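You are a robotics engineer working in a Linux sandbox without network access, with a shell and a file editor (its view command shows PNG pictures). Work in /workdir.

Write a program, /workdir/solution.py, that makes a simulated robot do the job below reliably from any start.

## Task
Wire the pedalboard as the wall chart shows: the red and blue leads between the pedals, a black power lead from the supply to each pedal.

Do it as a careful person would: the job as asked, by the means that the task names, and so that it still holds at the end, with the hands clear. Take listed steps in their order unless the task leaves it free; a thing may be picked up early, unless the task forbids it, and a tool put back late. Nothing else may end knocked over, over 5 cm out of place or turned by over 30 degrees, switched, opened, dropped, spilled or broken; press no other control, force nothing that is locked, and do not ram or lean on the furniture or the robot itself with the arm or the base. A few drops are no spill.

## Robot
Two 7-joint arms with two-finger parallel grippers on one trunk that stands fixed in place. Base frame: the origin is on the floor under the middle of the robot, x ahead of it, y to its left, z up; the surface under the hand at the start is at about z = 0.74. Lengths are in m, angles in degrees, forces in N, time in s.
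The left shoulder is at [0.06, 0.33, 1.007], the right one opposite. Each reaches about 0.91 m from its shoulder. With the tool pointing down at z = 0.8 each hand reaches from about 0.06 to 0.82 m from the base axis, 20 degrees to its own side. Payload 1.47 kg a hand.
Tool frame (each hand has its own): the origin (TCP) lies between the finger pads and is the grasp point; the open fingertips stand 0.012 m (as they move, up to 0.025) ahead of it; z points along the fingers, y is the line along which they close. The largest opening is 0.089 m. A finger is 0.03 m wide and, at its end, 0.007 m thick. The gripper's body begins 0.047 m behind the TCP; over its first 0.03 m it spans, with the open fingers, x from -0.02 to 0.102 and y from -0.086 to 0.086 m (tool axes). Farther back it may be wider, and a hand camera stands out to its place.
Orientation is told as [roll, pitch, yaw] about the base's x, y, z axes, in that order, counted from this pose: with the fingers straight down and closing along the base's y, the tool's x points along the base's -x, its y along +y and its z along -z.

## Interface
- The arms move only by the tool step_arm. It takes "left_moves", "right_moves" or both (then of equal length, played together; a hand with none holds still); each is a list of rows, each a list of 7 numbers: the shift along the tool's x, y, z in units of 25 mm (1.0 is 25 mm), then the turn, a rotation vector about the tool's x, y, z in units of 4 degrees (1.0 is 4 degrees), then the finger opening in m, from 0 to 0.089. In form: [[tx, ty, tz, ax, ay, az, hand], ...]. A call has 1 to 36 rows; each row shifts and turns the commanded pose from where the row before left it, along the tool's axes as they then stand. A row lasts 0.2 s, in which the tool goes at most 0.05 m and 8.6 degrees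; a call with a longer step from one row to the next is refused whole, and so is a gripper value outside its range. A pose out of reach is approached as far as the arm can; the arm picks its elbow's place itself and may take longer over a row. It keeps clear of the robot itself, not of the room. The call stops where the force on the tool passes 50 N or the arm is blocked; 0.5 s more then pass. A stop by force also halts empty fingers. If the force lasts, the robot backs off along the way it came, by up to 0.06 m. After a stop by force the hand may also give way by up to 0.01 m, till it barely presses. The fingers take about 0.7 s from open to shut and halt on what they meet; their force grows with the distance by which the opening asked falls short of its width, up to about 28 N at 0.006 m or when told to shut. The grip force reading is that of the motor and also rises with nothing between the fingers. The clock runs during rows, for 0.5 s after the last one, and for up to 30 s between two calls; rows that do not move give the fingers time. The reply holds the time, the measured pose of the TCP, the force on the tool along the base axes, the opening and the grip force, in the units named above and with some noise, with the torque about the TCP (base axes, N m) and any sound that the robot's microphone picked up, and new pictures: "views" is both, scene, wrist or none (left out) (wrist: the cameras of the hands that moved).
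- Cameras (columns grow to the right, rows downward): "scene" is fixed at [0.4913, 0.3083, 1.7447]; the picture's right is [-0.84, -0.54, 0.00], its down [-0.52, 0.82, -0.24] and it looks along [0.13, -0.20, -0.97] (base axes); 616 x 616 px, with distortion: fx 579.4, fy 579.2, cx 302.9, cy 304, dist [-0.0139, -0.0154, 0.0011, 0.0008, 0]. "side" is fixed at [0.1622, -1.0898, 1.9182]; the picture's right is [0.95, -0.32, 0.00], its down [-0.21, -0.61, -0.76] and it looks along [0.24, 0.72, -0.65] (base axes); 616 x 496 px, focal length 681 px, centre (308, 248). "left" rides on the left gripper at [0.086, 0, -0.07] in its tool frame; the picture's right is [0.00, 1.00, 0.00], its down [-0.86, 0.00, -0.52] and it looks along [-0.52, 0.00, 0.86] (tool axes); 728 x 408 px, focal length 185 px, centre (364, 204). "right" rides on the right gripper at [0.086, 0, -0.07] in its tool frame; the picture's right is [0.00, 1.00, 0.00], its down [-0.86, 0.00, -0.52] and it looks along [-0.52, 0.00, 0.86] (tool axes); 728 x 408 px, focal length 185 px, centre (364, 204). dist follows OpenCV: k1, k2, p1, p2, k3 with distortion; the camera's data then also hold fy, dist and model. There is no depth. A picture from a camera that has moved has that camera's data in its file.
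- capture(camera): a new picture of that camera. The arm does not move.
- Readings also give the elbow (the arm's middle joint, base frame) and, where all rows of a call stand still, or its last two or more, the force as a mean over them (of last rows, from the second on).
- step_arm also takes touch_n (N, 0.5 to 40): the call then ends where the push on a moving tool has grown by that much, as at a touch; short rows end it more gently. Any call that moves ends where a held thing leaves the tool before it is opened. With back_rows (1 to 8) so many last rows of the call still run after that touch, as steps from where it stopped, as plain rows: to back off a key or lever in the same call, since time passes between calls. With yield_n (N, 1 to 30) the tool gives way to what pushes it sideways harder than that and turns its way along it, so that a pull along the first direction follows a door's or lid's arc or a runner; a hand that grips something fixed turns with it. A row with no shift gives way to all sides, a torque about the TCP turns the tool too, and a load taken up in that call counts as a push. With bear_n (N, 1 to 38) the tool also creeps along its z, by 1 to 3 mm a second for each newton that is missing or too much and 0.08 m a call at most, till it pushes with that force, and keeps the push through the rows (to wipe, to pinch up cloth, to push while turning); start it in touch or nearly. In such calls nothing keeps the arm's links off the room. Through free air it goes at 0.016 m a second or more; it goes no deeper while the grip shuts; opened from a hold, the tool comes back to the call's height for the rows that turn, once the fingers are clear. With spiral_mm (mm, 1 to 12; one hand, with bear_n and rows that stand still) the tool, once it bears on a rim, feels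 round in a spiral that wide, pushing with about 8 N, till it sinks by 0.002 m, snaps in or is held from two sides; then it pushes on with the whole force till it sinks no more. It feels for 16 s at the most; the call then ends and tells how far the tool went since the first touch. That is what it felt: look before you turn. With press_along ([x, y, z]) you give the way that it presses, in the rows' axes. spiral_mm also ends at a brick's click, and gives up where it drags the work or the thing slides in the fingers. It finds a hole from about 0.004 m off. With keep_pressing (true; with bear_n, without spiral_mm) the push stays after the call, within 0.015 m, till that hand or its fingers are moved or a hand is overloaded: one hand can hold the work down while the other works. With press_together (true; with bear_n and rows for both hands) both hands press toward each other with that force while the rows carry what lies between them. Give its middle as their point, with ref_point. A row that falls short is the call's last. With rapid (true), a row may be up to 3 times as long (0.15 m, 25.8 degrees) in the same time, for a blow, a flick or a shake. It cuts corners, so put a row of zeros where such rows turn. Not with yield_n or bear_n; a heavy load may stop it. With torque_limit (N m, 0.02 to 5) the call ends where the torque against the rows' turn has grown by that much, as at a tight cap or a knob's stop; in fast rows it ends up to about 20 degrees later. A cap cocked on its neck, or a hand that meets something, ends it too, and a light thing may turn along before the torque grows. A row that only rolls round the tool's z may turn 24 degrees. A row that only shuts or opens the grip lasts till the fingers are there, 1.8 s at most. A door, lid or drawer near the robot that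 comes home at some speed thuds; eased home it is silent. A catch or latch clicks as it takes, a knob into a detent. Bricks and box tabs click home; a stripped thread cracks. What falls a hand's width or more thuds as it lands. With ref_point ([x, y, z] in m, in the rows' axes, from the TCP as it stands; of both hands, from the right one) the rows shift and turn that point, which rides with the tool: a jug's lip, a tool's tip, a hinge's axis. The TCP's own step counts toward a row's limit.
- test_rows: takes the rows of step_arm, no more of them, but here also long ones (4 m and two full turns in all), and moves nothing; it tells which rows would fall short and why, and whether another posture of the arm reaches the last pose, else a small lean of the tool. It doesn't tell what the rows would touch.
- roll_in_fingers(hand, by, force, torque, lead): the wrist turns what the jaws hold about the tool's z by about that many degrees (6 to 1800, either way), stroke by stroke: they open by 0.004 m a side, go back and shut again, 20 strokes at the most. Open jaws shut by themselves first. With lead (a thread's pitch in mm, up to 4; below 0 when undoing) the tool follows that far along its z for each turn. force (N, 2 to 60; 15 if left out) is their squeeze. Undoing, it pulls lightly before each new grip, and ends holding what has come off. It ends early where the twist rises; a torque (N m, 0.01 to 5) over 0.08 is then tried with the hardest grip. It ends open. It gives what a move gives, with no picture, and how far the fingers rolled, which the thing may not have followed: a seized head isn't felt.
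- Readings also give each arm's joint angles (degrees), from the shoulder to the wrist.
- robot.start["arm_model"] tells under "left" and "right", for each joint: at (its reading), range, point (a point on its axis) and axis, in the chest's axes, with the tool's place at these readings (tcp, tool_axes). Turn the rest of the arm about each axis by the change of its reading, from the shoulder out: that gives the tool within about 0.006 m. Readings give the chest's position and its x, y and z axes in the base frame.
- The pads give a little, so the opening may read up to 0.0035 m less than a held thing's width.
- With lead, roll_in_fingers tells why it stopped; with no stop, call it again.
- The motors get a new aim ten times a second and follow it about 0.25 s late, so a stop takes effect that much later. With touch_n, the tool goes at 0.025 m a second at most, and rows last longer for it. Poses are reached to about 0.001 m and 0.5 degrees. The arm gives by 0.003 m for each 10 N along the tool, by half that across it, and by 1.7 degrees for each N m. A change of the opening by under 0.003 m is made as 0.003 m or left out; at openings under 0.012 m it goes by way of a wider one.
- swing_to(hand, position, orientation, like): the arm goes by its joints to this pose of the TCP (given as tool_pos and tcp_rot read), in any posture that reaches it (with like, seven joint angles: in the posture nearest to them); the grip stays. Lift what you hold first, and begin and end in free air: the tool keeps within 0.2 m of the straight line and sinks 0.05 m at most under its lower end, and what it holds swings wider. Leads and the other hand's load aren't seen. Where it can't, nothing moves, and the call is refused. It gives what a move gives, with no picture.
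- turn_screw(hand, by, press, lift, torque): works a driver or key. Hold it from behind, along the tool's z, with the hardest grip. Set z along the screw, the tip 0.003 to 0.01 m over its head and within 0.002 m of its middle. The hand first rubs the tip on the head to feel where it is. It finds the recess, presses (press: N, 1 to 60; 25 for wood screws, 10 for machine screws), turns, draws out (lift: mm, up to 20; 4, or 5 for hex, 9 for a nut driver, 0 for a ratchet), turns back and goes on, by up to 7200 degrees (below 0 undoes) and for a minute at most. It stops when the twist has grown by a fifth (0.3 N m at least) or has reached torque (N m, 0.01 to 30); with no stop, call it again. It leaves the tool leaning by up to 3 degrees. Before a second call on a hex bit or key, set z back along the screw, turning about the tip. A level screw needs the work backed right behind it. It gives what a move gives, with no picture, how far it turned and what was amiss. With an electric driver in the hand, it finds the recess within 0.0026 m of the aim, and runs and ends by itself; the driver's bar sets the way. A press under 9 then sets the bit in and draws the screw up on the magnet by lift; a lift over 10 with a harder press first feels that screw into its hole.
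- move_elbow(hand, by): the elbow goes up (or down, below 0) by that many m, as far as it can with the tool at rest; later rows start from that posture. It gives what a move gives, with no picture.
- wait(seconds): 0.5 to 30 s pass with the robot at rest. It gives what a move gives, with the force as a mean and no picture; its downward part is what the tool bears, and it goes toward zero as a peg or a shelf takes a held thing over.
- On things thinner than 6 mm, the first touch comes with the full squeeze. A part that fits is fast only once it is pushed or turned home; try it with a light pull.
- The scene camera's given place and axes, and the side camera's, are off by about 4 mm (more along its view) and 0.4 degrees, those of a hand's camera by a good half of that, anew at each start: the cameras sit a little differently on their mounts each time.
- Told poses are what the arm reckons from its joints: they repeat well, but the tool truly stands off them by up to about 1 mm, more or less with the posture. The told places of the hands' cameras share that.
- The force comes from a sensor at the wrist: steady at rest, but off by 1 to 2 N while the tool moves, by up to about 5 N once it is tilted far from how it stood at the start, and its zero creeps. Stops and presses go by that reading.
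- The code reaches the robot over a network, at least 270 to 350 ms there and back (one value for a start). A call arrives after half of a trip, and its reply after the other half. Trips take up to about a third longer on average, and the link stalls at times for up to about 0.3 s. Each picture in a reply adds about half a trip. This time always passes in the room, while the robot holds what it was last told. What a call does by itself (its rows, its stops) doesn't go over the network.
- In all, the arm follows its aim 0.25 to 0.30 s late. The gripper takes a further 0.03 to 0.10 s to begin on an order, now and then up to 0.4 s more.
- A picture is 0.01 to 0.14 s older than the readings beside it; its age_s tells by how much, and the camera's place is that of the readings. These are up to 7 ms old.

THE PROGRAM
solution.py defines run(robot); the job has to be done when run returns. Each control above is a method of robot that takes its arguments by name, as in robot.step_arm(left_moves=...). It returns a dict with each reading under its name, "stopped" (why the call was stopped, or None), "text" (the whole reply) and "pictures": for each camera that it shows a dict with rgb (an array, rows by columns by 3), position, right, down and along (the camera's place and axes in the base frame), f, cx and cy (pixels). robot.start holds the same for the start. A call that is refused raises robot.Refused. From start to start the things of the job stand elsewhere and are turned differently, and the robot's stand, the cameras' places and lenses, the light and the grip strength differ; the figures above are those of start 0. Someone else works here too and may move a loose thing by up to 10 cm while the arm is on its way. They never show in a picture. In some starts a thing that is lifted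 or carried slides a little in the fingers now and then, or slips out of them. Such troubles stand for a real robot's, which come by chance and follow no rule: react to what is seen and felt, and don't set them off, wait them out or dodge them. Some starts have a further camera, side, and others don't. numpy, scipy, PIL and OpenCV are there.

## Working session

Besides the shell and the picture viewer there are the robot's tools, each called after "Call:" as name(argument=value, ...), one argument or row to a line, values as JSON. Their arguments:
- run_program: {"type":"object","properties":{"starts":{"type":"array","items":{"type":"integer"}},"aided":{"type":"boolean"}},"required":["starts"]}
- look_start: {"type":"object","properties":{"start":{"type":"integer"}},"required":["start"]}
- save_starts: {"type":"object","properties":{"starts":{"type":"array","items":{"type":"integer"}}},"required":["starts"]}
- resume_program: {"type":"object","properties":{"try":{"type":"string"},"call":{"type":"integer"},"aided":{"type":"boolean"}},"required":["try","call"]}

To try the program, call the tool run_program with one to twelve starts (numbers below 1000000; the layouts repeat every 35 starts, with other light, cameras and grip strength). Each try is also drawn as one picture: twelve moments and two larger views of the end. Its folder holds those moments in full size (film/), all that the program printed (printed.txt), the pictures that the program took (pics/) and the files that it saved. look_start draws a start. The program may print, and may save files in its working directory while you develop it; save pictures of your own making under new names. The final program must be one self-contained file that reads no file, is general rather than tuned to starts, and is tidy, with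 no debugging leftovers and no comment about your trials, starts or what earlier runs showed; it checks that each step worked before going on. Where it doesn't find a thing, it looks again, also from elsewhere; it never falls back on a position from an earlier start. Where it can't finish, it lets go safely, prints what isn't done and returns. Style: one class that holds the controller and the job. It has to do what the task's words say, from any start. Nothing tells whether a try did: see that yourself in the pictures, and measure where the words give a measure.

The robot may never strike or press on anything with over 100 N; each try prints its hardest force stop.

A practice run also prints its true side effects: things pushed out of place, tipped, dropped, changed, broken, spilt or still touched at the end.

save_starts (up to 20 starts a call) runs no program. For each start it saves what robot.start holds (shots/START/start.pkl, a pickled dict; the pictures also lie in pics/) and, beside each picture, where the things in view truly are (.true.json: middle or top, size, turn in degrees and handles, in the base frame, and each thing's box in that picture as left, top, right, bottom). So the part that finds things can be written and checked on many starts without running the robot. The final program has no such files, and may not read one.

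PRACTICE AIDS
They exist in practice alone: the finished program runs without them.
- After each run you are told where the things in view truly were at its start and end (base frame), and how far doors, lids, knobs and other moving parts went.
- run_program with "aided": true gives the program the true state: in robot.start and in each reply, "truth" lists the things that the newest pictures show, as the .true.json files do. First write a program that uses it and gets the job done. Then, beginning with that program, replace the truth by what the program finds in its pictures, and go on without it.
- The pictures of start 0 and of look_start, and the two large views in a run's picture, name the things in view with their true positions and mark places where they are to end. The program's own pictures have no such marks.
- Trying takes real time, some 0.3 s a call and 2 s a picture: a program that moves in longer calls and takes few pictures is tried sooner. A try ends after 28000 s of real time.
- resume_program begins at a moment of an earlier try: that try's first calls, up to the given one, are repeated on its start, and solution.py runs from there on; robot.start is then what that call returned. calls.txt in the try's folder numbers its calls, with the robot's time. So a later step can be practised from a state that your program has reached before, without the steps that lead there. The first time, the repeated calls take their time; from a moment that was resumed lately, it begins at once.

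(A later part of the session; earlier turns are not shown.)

```bash
cd /workdir && cat src/c_move.py && sed -n 1,330p src/d_job.py
```

```text
    # ------------------------------------------------------------------ moving

    def pose(self, hand):
        """The hand's pose, its yaw counted on with the last joint so that turns stay in range."""
        pose = np.r_[self.now[hand + "_tool_pos"], self.now[hand + "_tcp_rot"]]
        pose[5] = wrap(pose[5], SIDE[hand] * (self.now[hand + "_joint angles"][6] + 175))
        return pose

    def force(self, hand):
        return np.array(self.now[hand + "_wrist_force"], float)

    def rows(self, hand, waypoints, step, turn):
        rows, here = [], self.aim[hand]
        for goal in waypoints:
            way = goal - here
            count = math.ceil(max(np.linalg.norm(way[:3]) / step, np.linalg.norm(way[3:]) / turn, 1))
            for there in np.linspace(here, goal, count + 1)[1:]:
                axes = axes_of(here) @ TOOL
                spin = Rotation.from_matrix(axes.T @ axes_of(there) @ TOOL).as_rotvec()
                row = [*((there - here)[:3] @ axes / 0.025), *(np.degrees(spin) / 4), self.opening[hand]]
                rows.append([float(value) for value in row])
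                here = there
        return rows

    def play(self, moves, **options):
        """Runs the rows of each hand, and listens for a plug that snaps into its socket."""
        self.now = self.robot.step_arm(**{hand + "_moves": rows for hand, rows in moves.items()}, **options)
        if self.socket and "snap" in (self.now.get("heard") or ""):
            self.seated.add(self.socket)
        if self.now["stopped"]:
            self.aim = {hand: self.pose(hand) for hand in SIDE}

    def move(self, paths, step=0.04, turn=7.5, free=True, views="none", **options):
        """Takes each hand through its waypoints. A free move has to arrive."""
        moves = {hand: self.rows(hand, path, step, turn) for hand, path in paths.items()}
        count = max(map(len, moves.values()))
        for hand, rows in moves.items():
            rows += [[0.0] * 6 + [self.opening[hand]]] * (count - len(rows))
        for first in range(0, count, 36):
            self.play({hand: rows[first:first + 36] for hand, rows in moves.items()},
                      views=views if first + 36 >= count else "none", **options)
            if self.now["stopped"]:
                break
        late = []
        for hand, path in paths.items():
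            short = path[-1] - self.pose(hand)
            far = np.linalg.norm(short[:3]) > 0.008 or np.linalg.norm(short[3:]) > 4
            if self.now["stopped"] or (free and far):
                self.aim[hand] = self.pose(hand)
                late.append(hand)
            else:
                self.aim[hand] = path[-1] - (0.3 * short if free else 0)
        if free and late:
            raise Setback(f"the {' and '.join(late)} hand did not arrive ({self.now['stopped']})")

    def grip(self, hand, opening):
        self.opening[hand] = opening
        self.play({hand: [[0.0] * 6 + [opening]]})
        return self.now[hand + "_grip_width"]

    def look(self, paths):
        self.move(paths, views="wrist")
        return self.views_of(self.now)

    def before_board(self, distance, y, height, pitch=0.0, yaw=0.0):
        """A pose that far in front of the sockets, at that y on the board and height over the table."""
        return np.r_[place(self.board, [FACE - distance, y, height]), 0, pitch, yaw]

    def go_home(self):
        """Swings each arm, from well over the table, into its home posture."""
        for hand, (pose, angles) in HOME.items():
            if abs(np.subtract(self.now[hand + "_joint angles"], angles)).max() > 4:
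                self.rise(hand)
                self.now = self.robot.swing_to(hand=hand, position=pose[:3].tolist(),
                                               orientation=pose[3:].tolist(), like=angles)
                self.aim[hand] = self.pose(hand) if self.now["stopped"] else pose
                if self.now["stopped"]:
                    raise Setback(f"the {hand} arm was stopped ({self.now['stopped']})")
        return True

    def rise(self, hand):
        """Draws a low hand back along its fingers, then up and away from the back wall."""
        if self.aim[hand][2] < TABLE + 0.17:
            clear = shifted(self.pose(hand), up=0.04)
            above = np.r_[min(clear[0], self.back_wall - 0.15), clear[1], TABLE + 0.2, 0, 0, clear[5]]
            self.move({hand: [clear, above]}, step=0.025, free=False)
    # ------------------------------------------------------------------ looking round

    def lookouts(self, distance, shift, height=0.213, pitch=5, yaws=(180, -180)):
        """Poses from which the two hands' cameras see the board and the table before it."""
        left = min(0.17, 0.3 - self.board[1])
        return {"left": [self.before_board(distance, shift + left, height, pitch, yaws[0])],
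                "right": [self.before_board(distance, shift - 0.2, height, pitch, yaws[1])]}

    def unfold(self):
        """Takes the hands apart, turning the way that their last joints allow, and home."""
        paths = {}
        for hand, side in SIDE.items():
            yaw = self.aim[hand][5]
            paths[hand] = [np.array([0.46, 0.2 * side, 1.02, 0, 0, yaw + 45 * np.sign(180 * side - yaw)])]
        self.move(paths)
        return self.go_home()

    def calibrate(self):
        """Finds the board, and the hand cameras' mounting errors from two opposite views of it."""
        self.go_home()
        distance, shift = ((0.05, -0.03), (0.1, -0.08), (0.02, 0.0))[next(self.looks) % 3]
        views = self.look(self.lookouts(distance, shift, 0.17, 20))
        views += self.look(self.lookouts(distance + 0.035, shift, 0.185, 15, (40, -10)))
        self.fit_board(views, calibrate=True)
        self.back_wall = self.board[0] + BEHIND_BOARD
        self.note("calibrated", self.board, self.fit_quality, *self.mounts.values())
        return True

    def survey(self):
        """Updates the board's pose and the maps of the table; gives the plugs that are part way in."""
        self.go_home()
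        self.opening = dict.fromkeys(SIDE, WIDE)
        back, shift = ((-0.02, -0.02), (0, 0), (0.03, -0.04))[next(self.looks) % 3]
        over = self.look(self.lookouts(0.1, shift))
        self.fit_board(over)
        before = self.look(self.lookouts(0.19 + back, shift - 0.08))
        part_way = self.check_sockets(over)
        self.table = self.colour_maps(over + before, (self.board[0] - 0.45, -0.5), (self.board[0] + 0.05, 0.56))
        return part_way

    def gap_of(self, socket, spot):
        return FACE - local(self.board, spot)[0] - PLUGS[socket.colour]["half"]

    def check_sockets(self, views):
        """Takes back sockets whose plug has come loose; gives the plugs that are only part way in."""
        maps = self.colour_maps(views, self.board[:2] - 0.3, self.board[:2] + 0.3, SOCKET_HEIGHT)
        part_way, seen = {}, []
        for socket in self.tries:
            spot, score = self.find_in_socket(maps, socket)
            gap = self.gap_of(socket, spot)
            seen.append("%.0f/%.2f" % (1e3 * gap, score))
            if score < -0.15 or (score > 0.45 and gap > SEATED_GAP + 0.003):
                self.seated.discard(socket)
            if socket not in self.seated and score > (-0.1 if socket in self.caught else 0.45):
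                part_way[socket] = spot
        self.note("sockets", self.board, *seen, self.fit_quality)
        return part_way

    # ------------------------------------------------------------------ choosing a plug

    def choose_patch_plugs(self, socket, partner):
        plugs = self.find_plugs(self.table, socket.colour)
        if partner in self.seated:
            anchor = self.before_board(0.015, partner.y, 0)
            return [plug for plug, _ in plugs if math.dist(plug[:2], anchor[:2]) < 0.23][:1]
        plugs = [plug for plug, score in plugs[:2] if score > 0.6 * plugs[0][1]]
        return sorted(plugs, key=lambda plug: abs(local(self.board, plug[:3])[1] - socket.y + 0.05))

    def blanks_at(self, pose):
        return sum(math.dist(pose[:2], blank[:2]) < 0.02 for blank in self.blanks)

    def rate_power_plugs(self, facing=None):
        """The black plugs on the table, each with its cable and a merit for being a true plug."""
        for plug, score in self.find_plugs(self.table, "black", facing):
            cable, seen = self.trace(self.table, "black", plug)
            yield plug, cable, 2 * min(score, 0.7) + seen.mean() - 0.7 * self.blanks_at(plug)

    def choose_first_end(self):
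        """The plug at the right end of a loose power lead, by preference of the one nearest the board."""
        options = []
        for plug, cable, merit in self.rate_power_plugs():
            merit += 3 * cable[:, 0].mean() + 0.5 * ramp(cable[-1, 1] - plug[1], 0, 0.3)
            y = local(self.board, plug[:3])[1]
            options.append((merit - np.interp(y, (-0.55, -0.45, -0.17, 0.1), (0.8, 0, 0, 1.5)), plug))
        self.note("merits", *["(%d %d) %.2f" % (*(1e3 * p[:2]), m) for m, p in sorted(options, key=lambda o: -o[0])])
        return [max(options, key=lambda option: option[0])[1]] if options else []

    def choose_second_end(self, socket, partner):
        """The loose plug of the power lead that sits in partner, going by where it was and by its cable."""
        anchor, known, options = self.before_board(0.02, partner.y, 0), self.whereabouts[socket], []
        others = self.strangers + [pose for key, pose in self.whereabouts.items() if key not in {socket, *self.seated}]
        for plug, cable, merit in self.rate_power_plugs(known[5]):
            ahead, left, _ = local(known, plug[:3])
            merit += 2.5 * ramp(math.hypot(ahead + 0.005, 2 * left), 0.06, 0.01)
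            merit += ramp(math.dist(cable[-1, :2], anchor[:2]), 0.15, 0.05)
            merit -= 3 * any(math.dist(plug[:2], other[:2]) < 0.011 for other in others)
            options.append((merit - ramp(math.dist(plug[:2], known[:2]), 0.15, 0.35), plug))
        self.note("merits", *["(%d %d) %.2f" % (*(1e3 * p[:2]), m) for m, p in sorted(options, key=lambda o: -o[0])])
        merit, plug = max(options, key=lambda option: option[0], default=(0.0, None))
        if merit > (2.0 if self.blanks_at(known) else 2.7):
            self.whereabouts[socket] = plug
            return [plug]
        self.crowded |= any(math.dist(known[:2], other[:2]) < 0.035 for other in others)
        return [self.find_cable(self.table, known) if self.crowded else known]

    def power_plugs_in_front(self):
        """Black plugs that lie where the patch leads will hang over them."""
        plugs = [plug for plug, score in self.find_plugs(self.table, "black") if score > 0.55]
        spots = [local(self.board, plug[:3]) for plug in plugs]
        return [plug for plug, (x, y, _) in zip(plugs, spots)
                if FACE - x < 0.065 and -0.12 < y < 0.25 and not self.blanks_at(plug)]

    # ------------------------------------------------------------------ planning a grip and a way

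    @staticmethod
    def hold_for(hand, colour, turn=180, lean=0.0):
        """A hold on the rear of a plug's body that keeps the fingertips off the table it lies on.

        Turned by 180 degrees, the hand has its camera on the side of the tip; it leans to the rear."""
        height = 0.0015 + 0.015 * math.sin(math.radians(lean)) - PLUGS[colour]["radius"]
        grip = compose(np.array([-0.006, 0, height, 0, -lean, 0]), np.array([0, 0, FINGERTIP, 0, 0, turn]))
        return Hold(hand, colour, grip)

    def hold_to_insert(self, socket):
        return self.hold_for(socket.hand, socket.colour, lean=6 * ramp(self.stretch(socket), 0.695, 0.725))

    def stretch(self, socket):
        """How far the socket is from the shoulder of the arm that plugs it."""
        x, y = self.before_board(0.02, socket.y, 0)[:2]
        return math.dist((x, SIDE[socket.hand] * y), SHOULDER)

    @staticmethod
    def hand_at(hold, plug):
        """The pose of the hand when the plug that it holds has this pose."""
        pose = compose(plug, hold.grip)
        return np.r_[pose[:5], wrap(pose[5], 180 * SIDE[hold.hand])]

    def in_range(self, hand, pose):
        """Whether the hand reaches a pose, with its last joint in range and its camera off the walls."""
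        ahead, outward = pose[:2] * [1, SIDE[hand]] - SHOULDER
        joint = SIDE[hand] * pose[5] - math.degrees(math.atan2(outward, ahead))
        return (math.hypot(ahead, outward) < REACH and 35 < joint < (345 if hand == "left" else 322)
                and pose[1] + np.interp(pose[5], (185, 235), (0.06, 0.11)) < LEFT_WALL
                and pose[0] + np.interp(abs(wrap(pose[5])), (90, 135), (0.06, 0.11)) < self.back_wall)

    def clear_roll(self, hold, plug):
        """The least roll round the plug with which the hand stays off the board, if any."""
        ahead, aside, over = CAMERA_HOUSING
        hull = [(x, side * (AJAR / 2 + thick), height) for side in (1, -1)
                for x in (-0.015, 0, 0.015) for height, thick in FINGER_FLANK]
        hull = np.r_[hull, grid((-ahead, -ahead / 2), (-aside, aside), [over])] - [0, 0, FINGERTIP]
        boxes = self.solids()
        for roll in (0, 4, -4, 8, -8, 12, -12):
            hand = self.hand_at(hold, np.r_[plug[:3], roll, plug[4:]])
            points = local(self.board, place(hand, hull))[:, None]
            if np.maximum(boxes[:, 0] - points, points - boxes[:, 1]).max(2).min() > 0.003:
                return roll
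        return None

    def on_bend(self, anchor, bend, height):
        """The pose of a patch lead's free plug when the cable bends by that angle from its socket."""
        reach = 0.2 * np.exp(1j * np.radians(bend) * np.linspace(-0.3, 1.2, 40).clip(0, 1)).mean()
        return self.before_board(reach.real, anchor.y - reach.imag, height, 0, self.board[5] + 180 + bend)

    def clutter(self, pose, points):
        """How much of the table at these points round a pose is covered by leads."""
        return sum(self.read_map(self.table, colour, place(pose, points)[None]).mean() for colour in PLUGS)

    def free_spot(self, plug, socket):
        """A pose for a plug, well before the board and toward its hand's side, with little round it."""
        y = local(self.board, plug[:3])[1] - plug[1]
        y += np.clip(plug[1], *((0.05, 0.32) if socket.hand == "left" else (-0.14, -0.04)))
        spots = [self.before_board(distance, y + shift, PLUGS[socket.colour]["radius"], 0, 90 * np.sign(wrap(plug[5])))
                 for distance, shift in grid(np.arange(0.14, 0.225, 0.01), (-0.02, 0, 0.02))]
        room = grid(np.linspace(-0.036, 0.036, 13), np.linspace(-0.024, 0.024, 17), [0])
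        return min(spots, key=lambda spot: self.clutter(spot, room) + 0.5 * math.dist(spot[:2], plug[:2]))

    def way_for(self, plug, socket, partner, direct):
        """Poses that take a plug, without straining its lead, toward the socket if direct, else
        to a spot on the table from which it can be taken there."""
        way = [shifted(plug, up=0.02), np.r_[place(plug, [-0.02, 0, 0.07]), 0, 0, plug[5]]]
        if socket.colour != "black" and partner in self.seated:
            bend = wrap(plug[5] - self.board[5] - 180, 60 * np.sign(partner.y - local(self.board, plug[:3])[1]))
            goal = (120 if direct else 55) * np.sign(partner.y - socket.y)
            bends = np.linspace(bend, goal, math.ceil(abs(goal - bend) / 40) + 1)[1:]
            way += [self.on_bend(partner, angle, 0.07) for angle in bends]
            return way if direct else way + [self.on_bend(partner, goal, PATCH["radius"])]
        if not direct:
            spot = self.free_spot(plug, socket)
            return way + [shifted(spot, up=0.063), spot]
        if socket.colour != "black":
            return way + [self.before_board(0.125, socket.y - 0.09, 0.21, 0, 55)]
        return way

    def plan(self, plugs, socket, partner, aside):
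        """Chooses a plug and a hold, and tells whether the plug can go straight to the socket.

        For that the hand's camera has to be on the side of the tip, where it is over the board,
        and a power plug has to be gripped upright."""
        options = [(hold, False) for hold in self.plain_holds(socket.hand, socket.colour)]
        if not aside:
            options.insert(0, (self.hold_to_insert(socket), True))
        for (hold, direct), plug in itertools.product(options, plugs):
            roll, way = self.clear_roll(hold, plug), self.way_for(plug, socket, partner, direct)
            if ((roll == 0 if direct and socket.colour == "black" else roll is not None)
                    and all(self.in_range(hold.hand, self.hand_at(hold, pose)) for pose in [plug] + way)):
                return plug, hold, direct
        self.crowded = True
        raise Setback(f"the {socket.colour} plug cannot be gripped where it lies")

    def plain_holds(self, first, colour):
        hands = sorted(SIDE, key=lambda hand: hand != first)
        return [self.hold_for(hand, colour, turn) for hand in hands for turn in (0, 180)]

    # ------------------------------------------------------------------ picking up and carrying

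    def measure_plug(self, plug, hold, tipped):
        """Looks at the plug from close by, from its side and along it.

        A patch plug is tipped onto its tip by a cable that comes down from a socket."""
        hand, colour = hold.hand, hold.colour
        self.opening[hand] = AJAR
        above = np.r_[self.hand_at(hold, plug)[:2], TABLE + 0.1, 0, 0, self.hand_at(hold, plug)[5]]
        asides = [above + [0, 0, 0, 0, 0, turn] for turn in (-90, 90)]
        asides = sorted((pose for pose in asides if self.in_range(hand, pose)),
                        key=lambda pose: abs(abs(pose[5]) - 170))
        views = [self.look({hand: [pose]})[0] for pose in asides[:1] + [above]]
        maps = self.colour_maps(views, plug[:2] - 0.09, plug[:2] + 0.09)
        for seen, score in self.find_plugs(maps, colour, plug[5]):
            ahead, left, _ = local(plug, seen[:3])
            if score > 0.45 and abs(ahead) < 0.025 and abs(left) < 0.012 and abs(wrap(seen[5] - plug[5])) < 30:
                break
        else:
            self.crowded = self.blanks_at(plug) > 0
            self.blanks.append(plug)
            raise Setback(f"the {colour} plug is no longer there")
        if colour == "black":
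            seen = self.find_front(views[0], seen)
        elif tipped:
            seen += [0, 0, 0.0018, 0, 7.5, 0]
        self.note("fits", plug, seen, score)
        roll = self.clear_roll(hold, seen)
        if roll is None:
            self.crowded = True
            raise Setback(f"the {colour} plug lies too close to the board")
        return seen + [0, 0, 0, roll, 0, 0]

    def pick_up(self, plug, hold):
        """Grips the plug's body with the fingertips just off the table, or over a cable beside it."""
        hand, colour = hold.hand, hold.colour
        dip = (AJAR / 2 + 0.007) * abs(math.sin(math.radians(plug[3])))
        goal = shifted(self.hand_at(hold, plug), up=max(dip - 0.0007, 0))
        self.move({hand: [shifted(goal, up=0.05)]}, step=0.025)
        self.move({hand: [goal]}, step=0.003, free=False, touch_n=4)
        self.note("landed", goal, self.pose(hand) - goal)
        if local(goal, self.pose(hand)[:3])[2] > 0.0035:
            self.crowded = True
            raise Setback(f"the fingers landed on something beside the {colour} plug")
        for second in (False, True):
            if second:
                self.grip(hand, AJAR)
                self.move({hand: [shifted(goal, up=0.003)]})
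            width = self.grip(hand, 0.0)
            self.note("grasp", plug, width)
            if -0.0015 < width - 2 * PLUGS[colour]["radius"] < 0.001:
                self.hold = hold._replace(grip=np.r_[local(plug, self.pose(hand)[:3]) * [1, 0, 1], hold.grip[3:]])
                return
        self.crowded = width > 2 * PLUGS[colour]["radius"]
        if not self.crowded:
            self.blanks.append(plug)
        raise Setback(f"the grip on the {colour} plug is {1000 * width:.1f} mm wide")

    def carry(self, poses, **options):
        """Takes the held plug through these poses, and checks that it is still there."""
        hand, colour = self.hold.hand, self.hold.colour
        try:
            self.move({hand: [self.hand_at(self.hold, pose) for pose in poses]}, **options)
        finally:
            if self.now[hand + "_grip_width"] < 2 * PLUGS[colour]["radius"] - 0.003:
                plug = self.held(self.pose(hand))
                self.whereabouts[self.socket] = np.r_[plug[:2], TABLE + PLUGS[colour]["radius"], 0, 0, plug[5]]
                self.way_back = []
                raise Setback(f"the {colour} plug slipped out of the fingers")

    def let_go(self, hand):
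        """Lays a plug that is still held down at the end of its way back, and lifts the open hand."""
        way, self.way_back = self.way_back[::-1], []
        try:
            if way[1:]:
                self.carry(way[:-1], step=0.02, free=False)
            if way:
                self.carry(way[-1:], step=0.003, free=False, touch_n=4)
                self.whereabouts[self.socket] = way[-1]
        finally:
            if self.opening[hand] == 0:
                self.grip(hand, LOOSE)
            for low in sorted(SIDE, key=lambda other: other != hand):
                self.rise(low)

    def tug(self, socket, partner):
        """Draws the held power lead to the right till the left camera sees which plug follows, and
        that plug lies within reach of the left hand and of the socket."""
        def watch():
            views = self.views_of({**self.now, **self.robot.capture(camera="left")})
            return self.colour_maps(views, (self.board[0] - 0.45, -0.2), (self.board[0] + 0.05, 0.56))

        self.move({"left": self.lookouts(0.19, -0.08)["left"]})
        anchor, plug, before, stride = self.before_board(0.02, socket.y, 0), self.way_back[-1], watch(), 0.05
        for _ in range(7):
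            plug = plug - [0, stride, 0, 0, 0, 0]
            if plug[1] < -0.46 or not self.in_range(socket.hand, self.hand_at(self.hold, plug)):
                break
            self.carry([plug], step=0.02)
            followers, self.strangers, stride = [], [], 0.04
            for other, score in self.find_plugs(watch(), "black", 90):
                near = other[:3] + 0.002 * grid((-1, 0, 1), (-1, 0, 1), [0])
                earlier = self.plug_scores(before, "black", near, other[5]).max()
                self.note("watch", other, score, earlier, math.dist(other[:2], plug[:2]))
                if earlier > score - 0.15:
                    self.strangers.append(other)
                elif score - max(earlier, 0) > 0.3 and 0.43 < math.dist(other[:2], plug[:2]) < 0.55:
                    followers.append(other)
            if followers:
                follower = self.whereabouts[partner] = followers[0]
                excess = max(math.dist(follower[:2], anchor[:2]) - 0.455, follower[1] - 0.36)
                self.note("follower", follower, excess)
                if excess < 0:
                    return
                stride = excess + 0.012
        self.blanks.append(self.way_back[0])
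```

```bash
cd /workdir && sed -n 330,613p src/d_job.py; cat src/dev1.py
```

```text
        self.blanks.append(self.way_back[0])
        raise Setback("no plug was seen to follow the black lead")

    def pull_clear(self, plug, socket):
        """Parts a crowded plug from its neighbours: takes its cable close by, where there is room
        for the fingers, and draws it out. A power plug that crowds a patch plug goes in its stead."""
        colour = socket.colour
        for other, score in self.find_plugs(self.table, "black") if colour != "black" else ():
            if score > 0.5 and math.dist(other[:2], plug[:2]) < 0.045:
                plug, colour = other, "black"
                break
        beside = grid(np.linspace(-0.021, 0.021, 8), np.outer((-1, 1), np.arange(0.007, 0.02, 0.003)).flat, [0])
        options = []
        for spot, seen in list(zip(*self.trace(self.table, colour, plug)))[3:30]:
            (x, y, height), length = local(self.board, spot[:3]), math.dist(spot[:2], plug[:2])
            out = self.before_board(FACE - x if FACE - x > 0.13 else 0.13 + 0.6 * length, y, height, 0, spot[5])
            way = [spot, out, shifted(out, ahead=-0.06)]
            cost = self.clutter(spot, beside) + 2.5 * length + 0.1 * self.blanks_at(spot)
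            options += [(cost, length, hold, way) for hold in self.plain_holds(socket.hand, colour)
                        if seen and all(self.in_range(hold.hand, self.hand_at(hold, pose))
                                        and self.clear_roll(hold, pose) == 0 for pose in way)][:1]
        if not options:
            return False
        _, length, hold, way = min(options, key=lambda option: option[0])
        self.note("pull", plug, way[0], hold.hand, len(options))
        try:
            end = self.drag_cable(hold, way)
        except Setback:
            self.blanks.append(way[0])
            raise
        toward = unit(plug[:2] - end)
        heading = math.degrees(math.atan2(toward[1], toward[0]))
        self.whereabouts[self.socket] = np.r_[end + length * toward, plug[2], 0, 0, heading]
        return True

    def drag_cable(self, hold, way):
        """Grips a cable at the first pose and drags it gently through the others; gives where it ends."""
        hand = hold.hand
        low, *way = (self.hand_at(hold, pose) for pose in way)
        self.make_room(hand)
        self.opening[hand] = LOOSE
        try:
            self.move({hand: [shifted(low, up=0.12), shifted(low, up=0.02)]}, step=0.03)
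            self.move({hand: [shifted(low, up=-0.001)]}, step=0.003, free=False, touch_n=4)
            self.note("pulling", self.pose(hand) - low)
            width = self.grip(hand, 0.0)
            self.note("pulling", width)
            if width < 0.001:
                raise Setback(f"the fingers missed the {hold.colour} cable")
            self.move({hand: [shifted(low, up=0.012)]})
            self.move({hand: [shifted(pose, up=0.012) for pose in way]}, step=0.003, free=False, touch_n=3)
            self.note("pulled", self.pose(hand) - way[-1], self.now[hand + "_grip_width"])
            if self.now["stopped"]:
                self.move({hand: [self.aim[hand] + np.r_[0.02 * unit((low - self.aim[hand])[:2]), 0, 0, 0, 0]]})
            return self.pose(hand)[:2]
        finally:
            self.let_go(hand)

    # ------------------------------------------------------------------ plugging in

    def at_socket(self, socket, depth, height=SOCKET_HEIGHT):
        """A plug's pose with its tip that deep in the socket, rolled toward a far shoulder."""
        plug = PLUGS[socket.colour]
        pose = self.before_board(plug["half"] + plug["pin"] - depth, socket.y, height, 0, self.board[5])
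        pose[3] = -20 * SIDE[socket.hand] * ramp(self.stretch(socket), 0.67, 0.71)
        return pose

    def bring_over(self, socket):
        """Takes the hand to a spot over and before the socket, and checks the board from there."""
        for _ in range(3):
            ready = self.at_socket(socket, -0.015, 0.09)
            self.carry([ready], step=0.03, views="wrist")
            self.fit_board(self.views_of(self.now))
            self.note("refit", self.board, self.at_socket(socket, -0.015, 0.09) - ready, self.fit_quality)
            if math.dist(ready[:3], self.at_socket(socket, -0.015, 0.09)[:3]) < 0.015:
                return ready
        raise Setback("the board does not stay in one place")

    def held(self, pose):
        """The pose of the plug in a hand that has this pose."""
        return compose(pose, inverse(self.hold.grip))

    def progress(self, socket):
        """How deep the plug is in the socket, and how far left and up of it, going by the hand."""
        spot = local(self.at_socket(socket, 0), self.held(self.pose(socket.hand))[:3])
        self.note("at", (1e3 * spot).round(1), self.force(socket.hand), self.now.get("heard") or "",
                  (self.now["stopped"] or "")[28:60])
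        return spot

    def push(self, socket, plug, depth, step=0.05, **options):
        """Aims the plug, from this pose, straight on to that depth."""
        mouth = self.at_socket(socket, 0)
        goal = np.r_[place(mouth, [depth, *local(mouth, plug[:3])[1:]]), plug[3:]]
        self.carry([goal], step=step, free=False, **options)

    def find_mouth(self, socket):
        """Brings the tip into the socket, feeling round for it where it meets the rim."""
        hand, idle = socket.hand, self.force(socket.hand)
        self.push(socket, self.held(self.aim[hand]), PLUGS[socket.colour]["pin"] + 0.003, 0.003, touch_n=5)
        depth = self.progress(socket)[0]
        if depth < 0.005 and socket not in self.seated:
            self.play({hand: [[0.0] * 7] * 3}, bear_n=6, spiral_mm=6, press_along=[1, 0, 0])
            self.aim[hand] = self.pose(hand) - np.r_[self.force(hand) - idle, 0, 0, 0] / STIFFNESS
            if self.progress(socket)[0] < min(depth + 0.0015, 0.003) and socket not in self.seated:
                raise Setback(f"the plug did not find {socket.name}")

    def slide_in(self, socket):
        """Levels a plug whose tip is in the mouth, and slides a patch plug in up to the catch.

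        The hand stands higher or lower than planned mostly because the plug is tilted in it."""
        plug, (depth, left, up) = PLUGS[socket.colour], self.progress(socket)
        level = shifted(self.at_socket(socket, depth), left=left, up=0.25 * up)
        level[4] = -math.degrees(0.75 * up / (plug["half"] + 0.9 * plug["pin"]))
        self.carry([level], free=False)
        if plug is PATCH:
            self.push(socket, level, plug["pin"], 0.003, touch_n=7)
            if self.progress(socket)[0] < 0.006:
                raise Setback(f"the plug binds in the mouth of {socket.name}")

    def hold_board(self, socket):
        """Sets the idle hand, shut, on a top where there are no controls; gives it and its idle force.

        That hand has its camera turned outward, away from the other hand and the back wall."""
        if socket.hand == "left":
            hand, x, y = "right", -0.022, np.clip(socket.y - 0.19, -0.21, -0.155)
        else:
            hand, x, y = "left", 0.009, 0.03 if socket.y < -0.17 else 0.085
        top = self.before_board(FACE - x, y, TOP, 0, self.board[5])
        top[3:5] = -10 * SIDE[hand], -20 * ramp(math.dist(top[:2] * [1, SIDE[hand]], SHOULDER), 0.66, 0.76)
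        touch = self.hand_at(Hold(hand, None, np.array([0, 0, FINGERTIP, 0, 0, 270 * SIDE[hand]])), top)
        self.opening[hand] = 0.0
        self.move({hand: [touch + [0, 0, height, 0, 0, 0] for height in (0.1, 0.015)]})
        idle = self.force(hand)
        self.move({hand: [touch - [0, 0, 0.01, 0, 0, 0]]}, step=0.004, free=False, touch_n=4)
        if not self.now["stopped"]:
            raise Setback(f"the {hand} hand did not find the top of the board")
        return hand, idle

    def bear_down(self, hand, idle):
        for _ in range(3):
            lack = 24 - (self.force(hand) - idle)[2]
            if lack > 5:
                self.move({hand: [self.aim[hand] - np.array([0.26, 0, 1, 0, 0, 0]) * lack / 2000]}, free=False)
        self.note("holding", self.force(hand))

    def press_home(self, socket):
        """Takes the plug past the catch with short, firm pushes, while the board is held.

        The arm sags under such a push, which would jam the pin; so it is aimed a little upward."""
        if socket in self.seated:
            return
        holder = self.hold_board(socket)
        plug, straight = PLUGS[socket.colour], self.held(self.pose(socket.hand))
        for share in plug["pushes"]:
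            if socket not in self.seated:
                self.bear_down(*holder)
                depth = self.progress(socket)[0]
                goal = max(depth + share * plug["catch"], plug["pin"]) + 0.006
                self.push(socket, straight, depth - 0.003)
                self.push(socket, straight - plug["sag"] * SAG, goal)
                self.push(socket, straight, self.progress(socket)[0])

    def insert(self, socket):
        """Plugs the held plug in. Where that fails it is drawn out again, unless the catch holds it."""
        self.carry([self.at_socket(socket, -0.013), self.at_socket(socket, -0.008)], step=0.015)
        self.way_back.append(self.at_socket(socket, -0.015))
        self.whereabouts[socket] = self.at_socket(socket, -0.025, PLUGS[socket.colour]["radius"])
        self.find_mouth(socket)
        if socket not in self.seated:
            self.slide_in(socket)
        self.press_home(socket)
        if socket not in self.seated:
            self.push(socket, self.held(self.aim[socket.hand]), -0.01, 0.003, touch_n=PLUGS[socket.colour]["pull"])
            self.progress(socket)
            if self.now["stopped"]:
                self.caught.add(socket)
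                self.way_back = []
            raise Setback(f"the plug did not snap into {socket.name}")
        self.way_back = []

    # ------------------------------------------------------------------ the job

    def make_room(self, hand):
        self.move({idle: [HOME[idle][0]] for idle in SIDE if idle != hand})

    def connect(self, socket, partner):
        """One try at plugging one end of a lead into a socket; partner is the other end's socket.

        At the outset, power plugs that lie close before the sockets are moved out of the way."""
        in_front = self.power_plugs_in_front() if sum(self.tries.values()) <= 4 and not self.seated else []
        if in_front:
            plugs, (partner, socket) = in_front, WIRING[-1]
        elif socket.colour != "black":
            plugs = self.choose_patch_plugs(socket, partner)
        elif partner in self.seated:
            plugs = self.choose_second_end(socket, partner)
        else:
            plugs = self.choose_first_end()
        crowded, self.crowded = self.crowded, False
        if not plugs:
            raise Setback(f"no loose {socket.colour} plug is in sight")
        if not (crowded and self.pull_clear(plugs[0], socket)):
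            self.fetch(*self.plan(plugs, socket, partner, aside=bool(in_front)), socket, partner)

    def fetch(self, plug, hold, direct, socket, partner):
        """Picks a plug up and, if direct, plugs it in; else lays it down in a better place."""
        self.note("plan", plug, hold.hand, hold.grip[3:].round(1), direct)
        self.make_room(hold.hand)
        try:
            plug = self.measure_plug(plug, hold, tipped=partner in self.seated)
            self.pick_up(plug, hold)
            way = self.way_for(plug, socket, partner, direct)
            if direct:
                self.way_back = [plug] + way
                self.carry(way, step=0.03)
                if socket.colour == "black" and partner not in self.seated:
                    self.tug(socket, partner)
                self.way_back.append(self.bring_over(socket))
                self.insert(socket)
            else:
                self.way_back = way[:-3:-1]
                self.carry(way[:-1], step=0.03)
        finally:
            self.let_go(hold.hand)

    def finish(self, socket, spot):
        """Grips a plug that stands in its socket, levels it and presses it home.

        One that already looked home and cannot be pressed any farther has no snap left to give."""
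        hand, plug = socket.hand, PLUGS[socket.colour]
        self.hold = self.hold_to_insert(socket)
        self.caught.discard(socket)
        self.make_room(hand)
        self.opening[hand] = LOOSE
        try:
            self.bring_over(socket)
            gap = self.gap_of(socket, spot)
            depth = plug["pin"] - max(gap, plug["catch"])
            self.pick_up(self.at_socket(socket, depth) - [0, 0, 0.0013, 0, 3, 0], self.hold)
            self.caught.add(socket)
            self.carry([self.at_socket(socket, depth)], free=False)
            self.press_home(socket)
            if gap < SEATED_GAP:
                self.seated.add(socket)
        finally:
            self.let_go(hand)

    def advance(self):
        """Looks at the table and works at the first open socket; tells whether the work is over."""
        part_way = self.survey()
        for lead in WIRING:
            socket, partner = sorted(lead, key=lambda socket: socket in self.seated)
            if socket not in self.seated:
                if self.tries[socket] == TRIES:
                    break
                self.socket = socket
                self.tries[socket] += 1
                self.note("socket", socket.name)
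                if socket in part_way:
                    self.finish(socket, part_way[socket])
                else:
                    self.connect(socket, partner)
                return False
        return True

    def repeat(self, step, times):
        """Does a step till it tells that it is done, going on after setbacks."""
        for _ in range(times):
            try:
                if step():
                    return True
            except (Setback, self.robot.Refused) as setback:
                print(f"Setback: {str(setback)[:110]}")
                self.note("SETBACK", str(setback)[:110])
        return False

    def work(self):
        checked = self.repeat(self.unfold, 2) and self.repeat(self.calibrate, 4) and self.repeat(self.advance, 60)
        self.repeat(self.go_home, 3)
        missing = [socket.name for lead in WIRING for socket in lead if socket not in self.seated]
        if missing:
            print("Not done: no plug is home in", ", ".join(missing))
        else:
            print("All ten plugs are home." if checked else "Not done: the last check of the plugs.")
    def note(self, *what):
        def short(v):
            if isinstance(v, np.ndarray) and len(v) == 6:
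                return "[" + " ".join("%.1f" % x for x in v * [1e3, 1e3, 1e3, 1, 1, 1]) + "]"
            return "%.4f" % v if isinstance(v, float) else str(v)
        with open("notes.txt", "a") as f:
            f.write("%d t=%.0f " % (self.robot.count, self.now["time_s"]) + " ".join(map(short, what)) + "\n")


class Logged:
    def __init__(self, robot):
        self.inner, self.start, self.Refused, self.count = robot, robot.start, robot.Refused, 0
        self.write("start", {}, robot.start)

    def write(self, name, args, reply):
        import json
        entry = {k: v for k, v in reply.items() if k != "pictures"}
        entry.update(call=name, n=self.count, args=args, pics=list(reply.get("pictures", {})))
        with open("log.jsonl", "a") as f:
            f.write(json.dumps(entry, default=lambda v: np.asarray(v).tolist()) + "\n")

    def __getattr__(self, name):
        def call(**args):
            reply = getattr(self.inner, name)(**args)
            self.count += 1
            self.write(name, args, reply)
            return reply
        return call


def run(robot):
    job = PedalboardJob(Logged(robot))
    job.work()
    print("time", job.now["time_s"])
```

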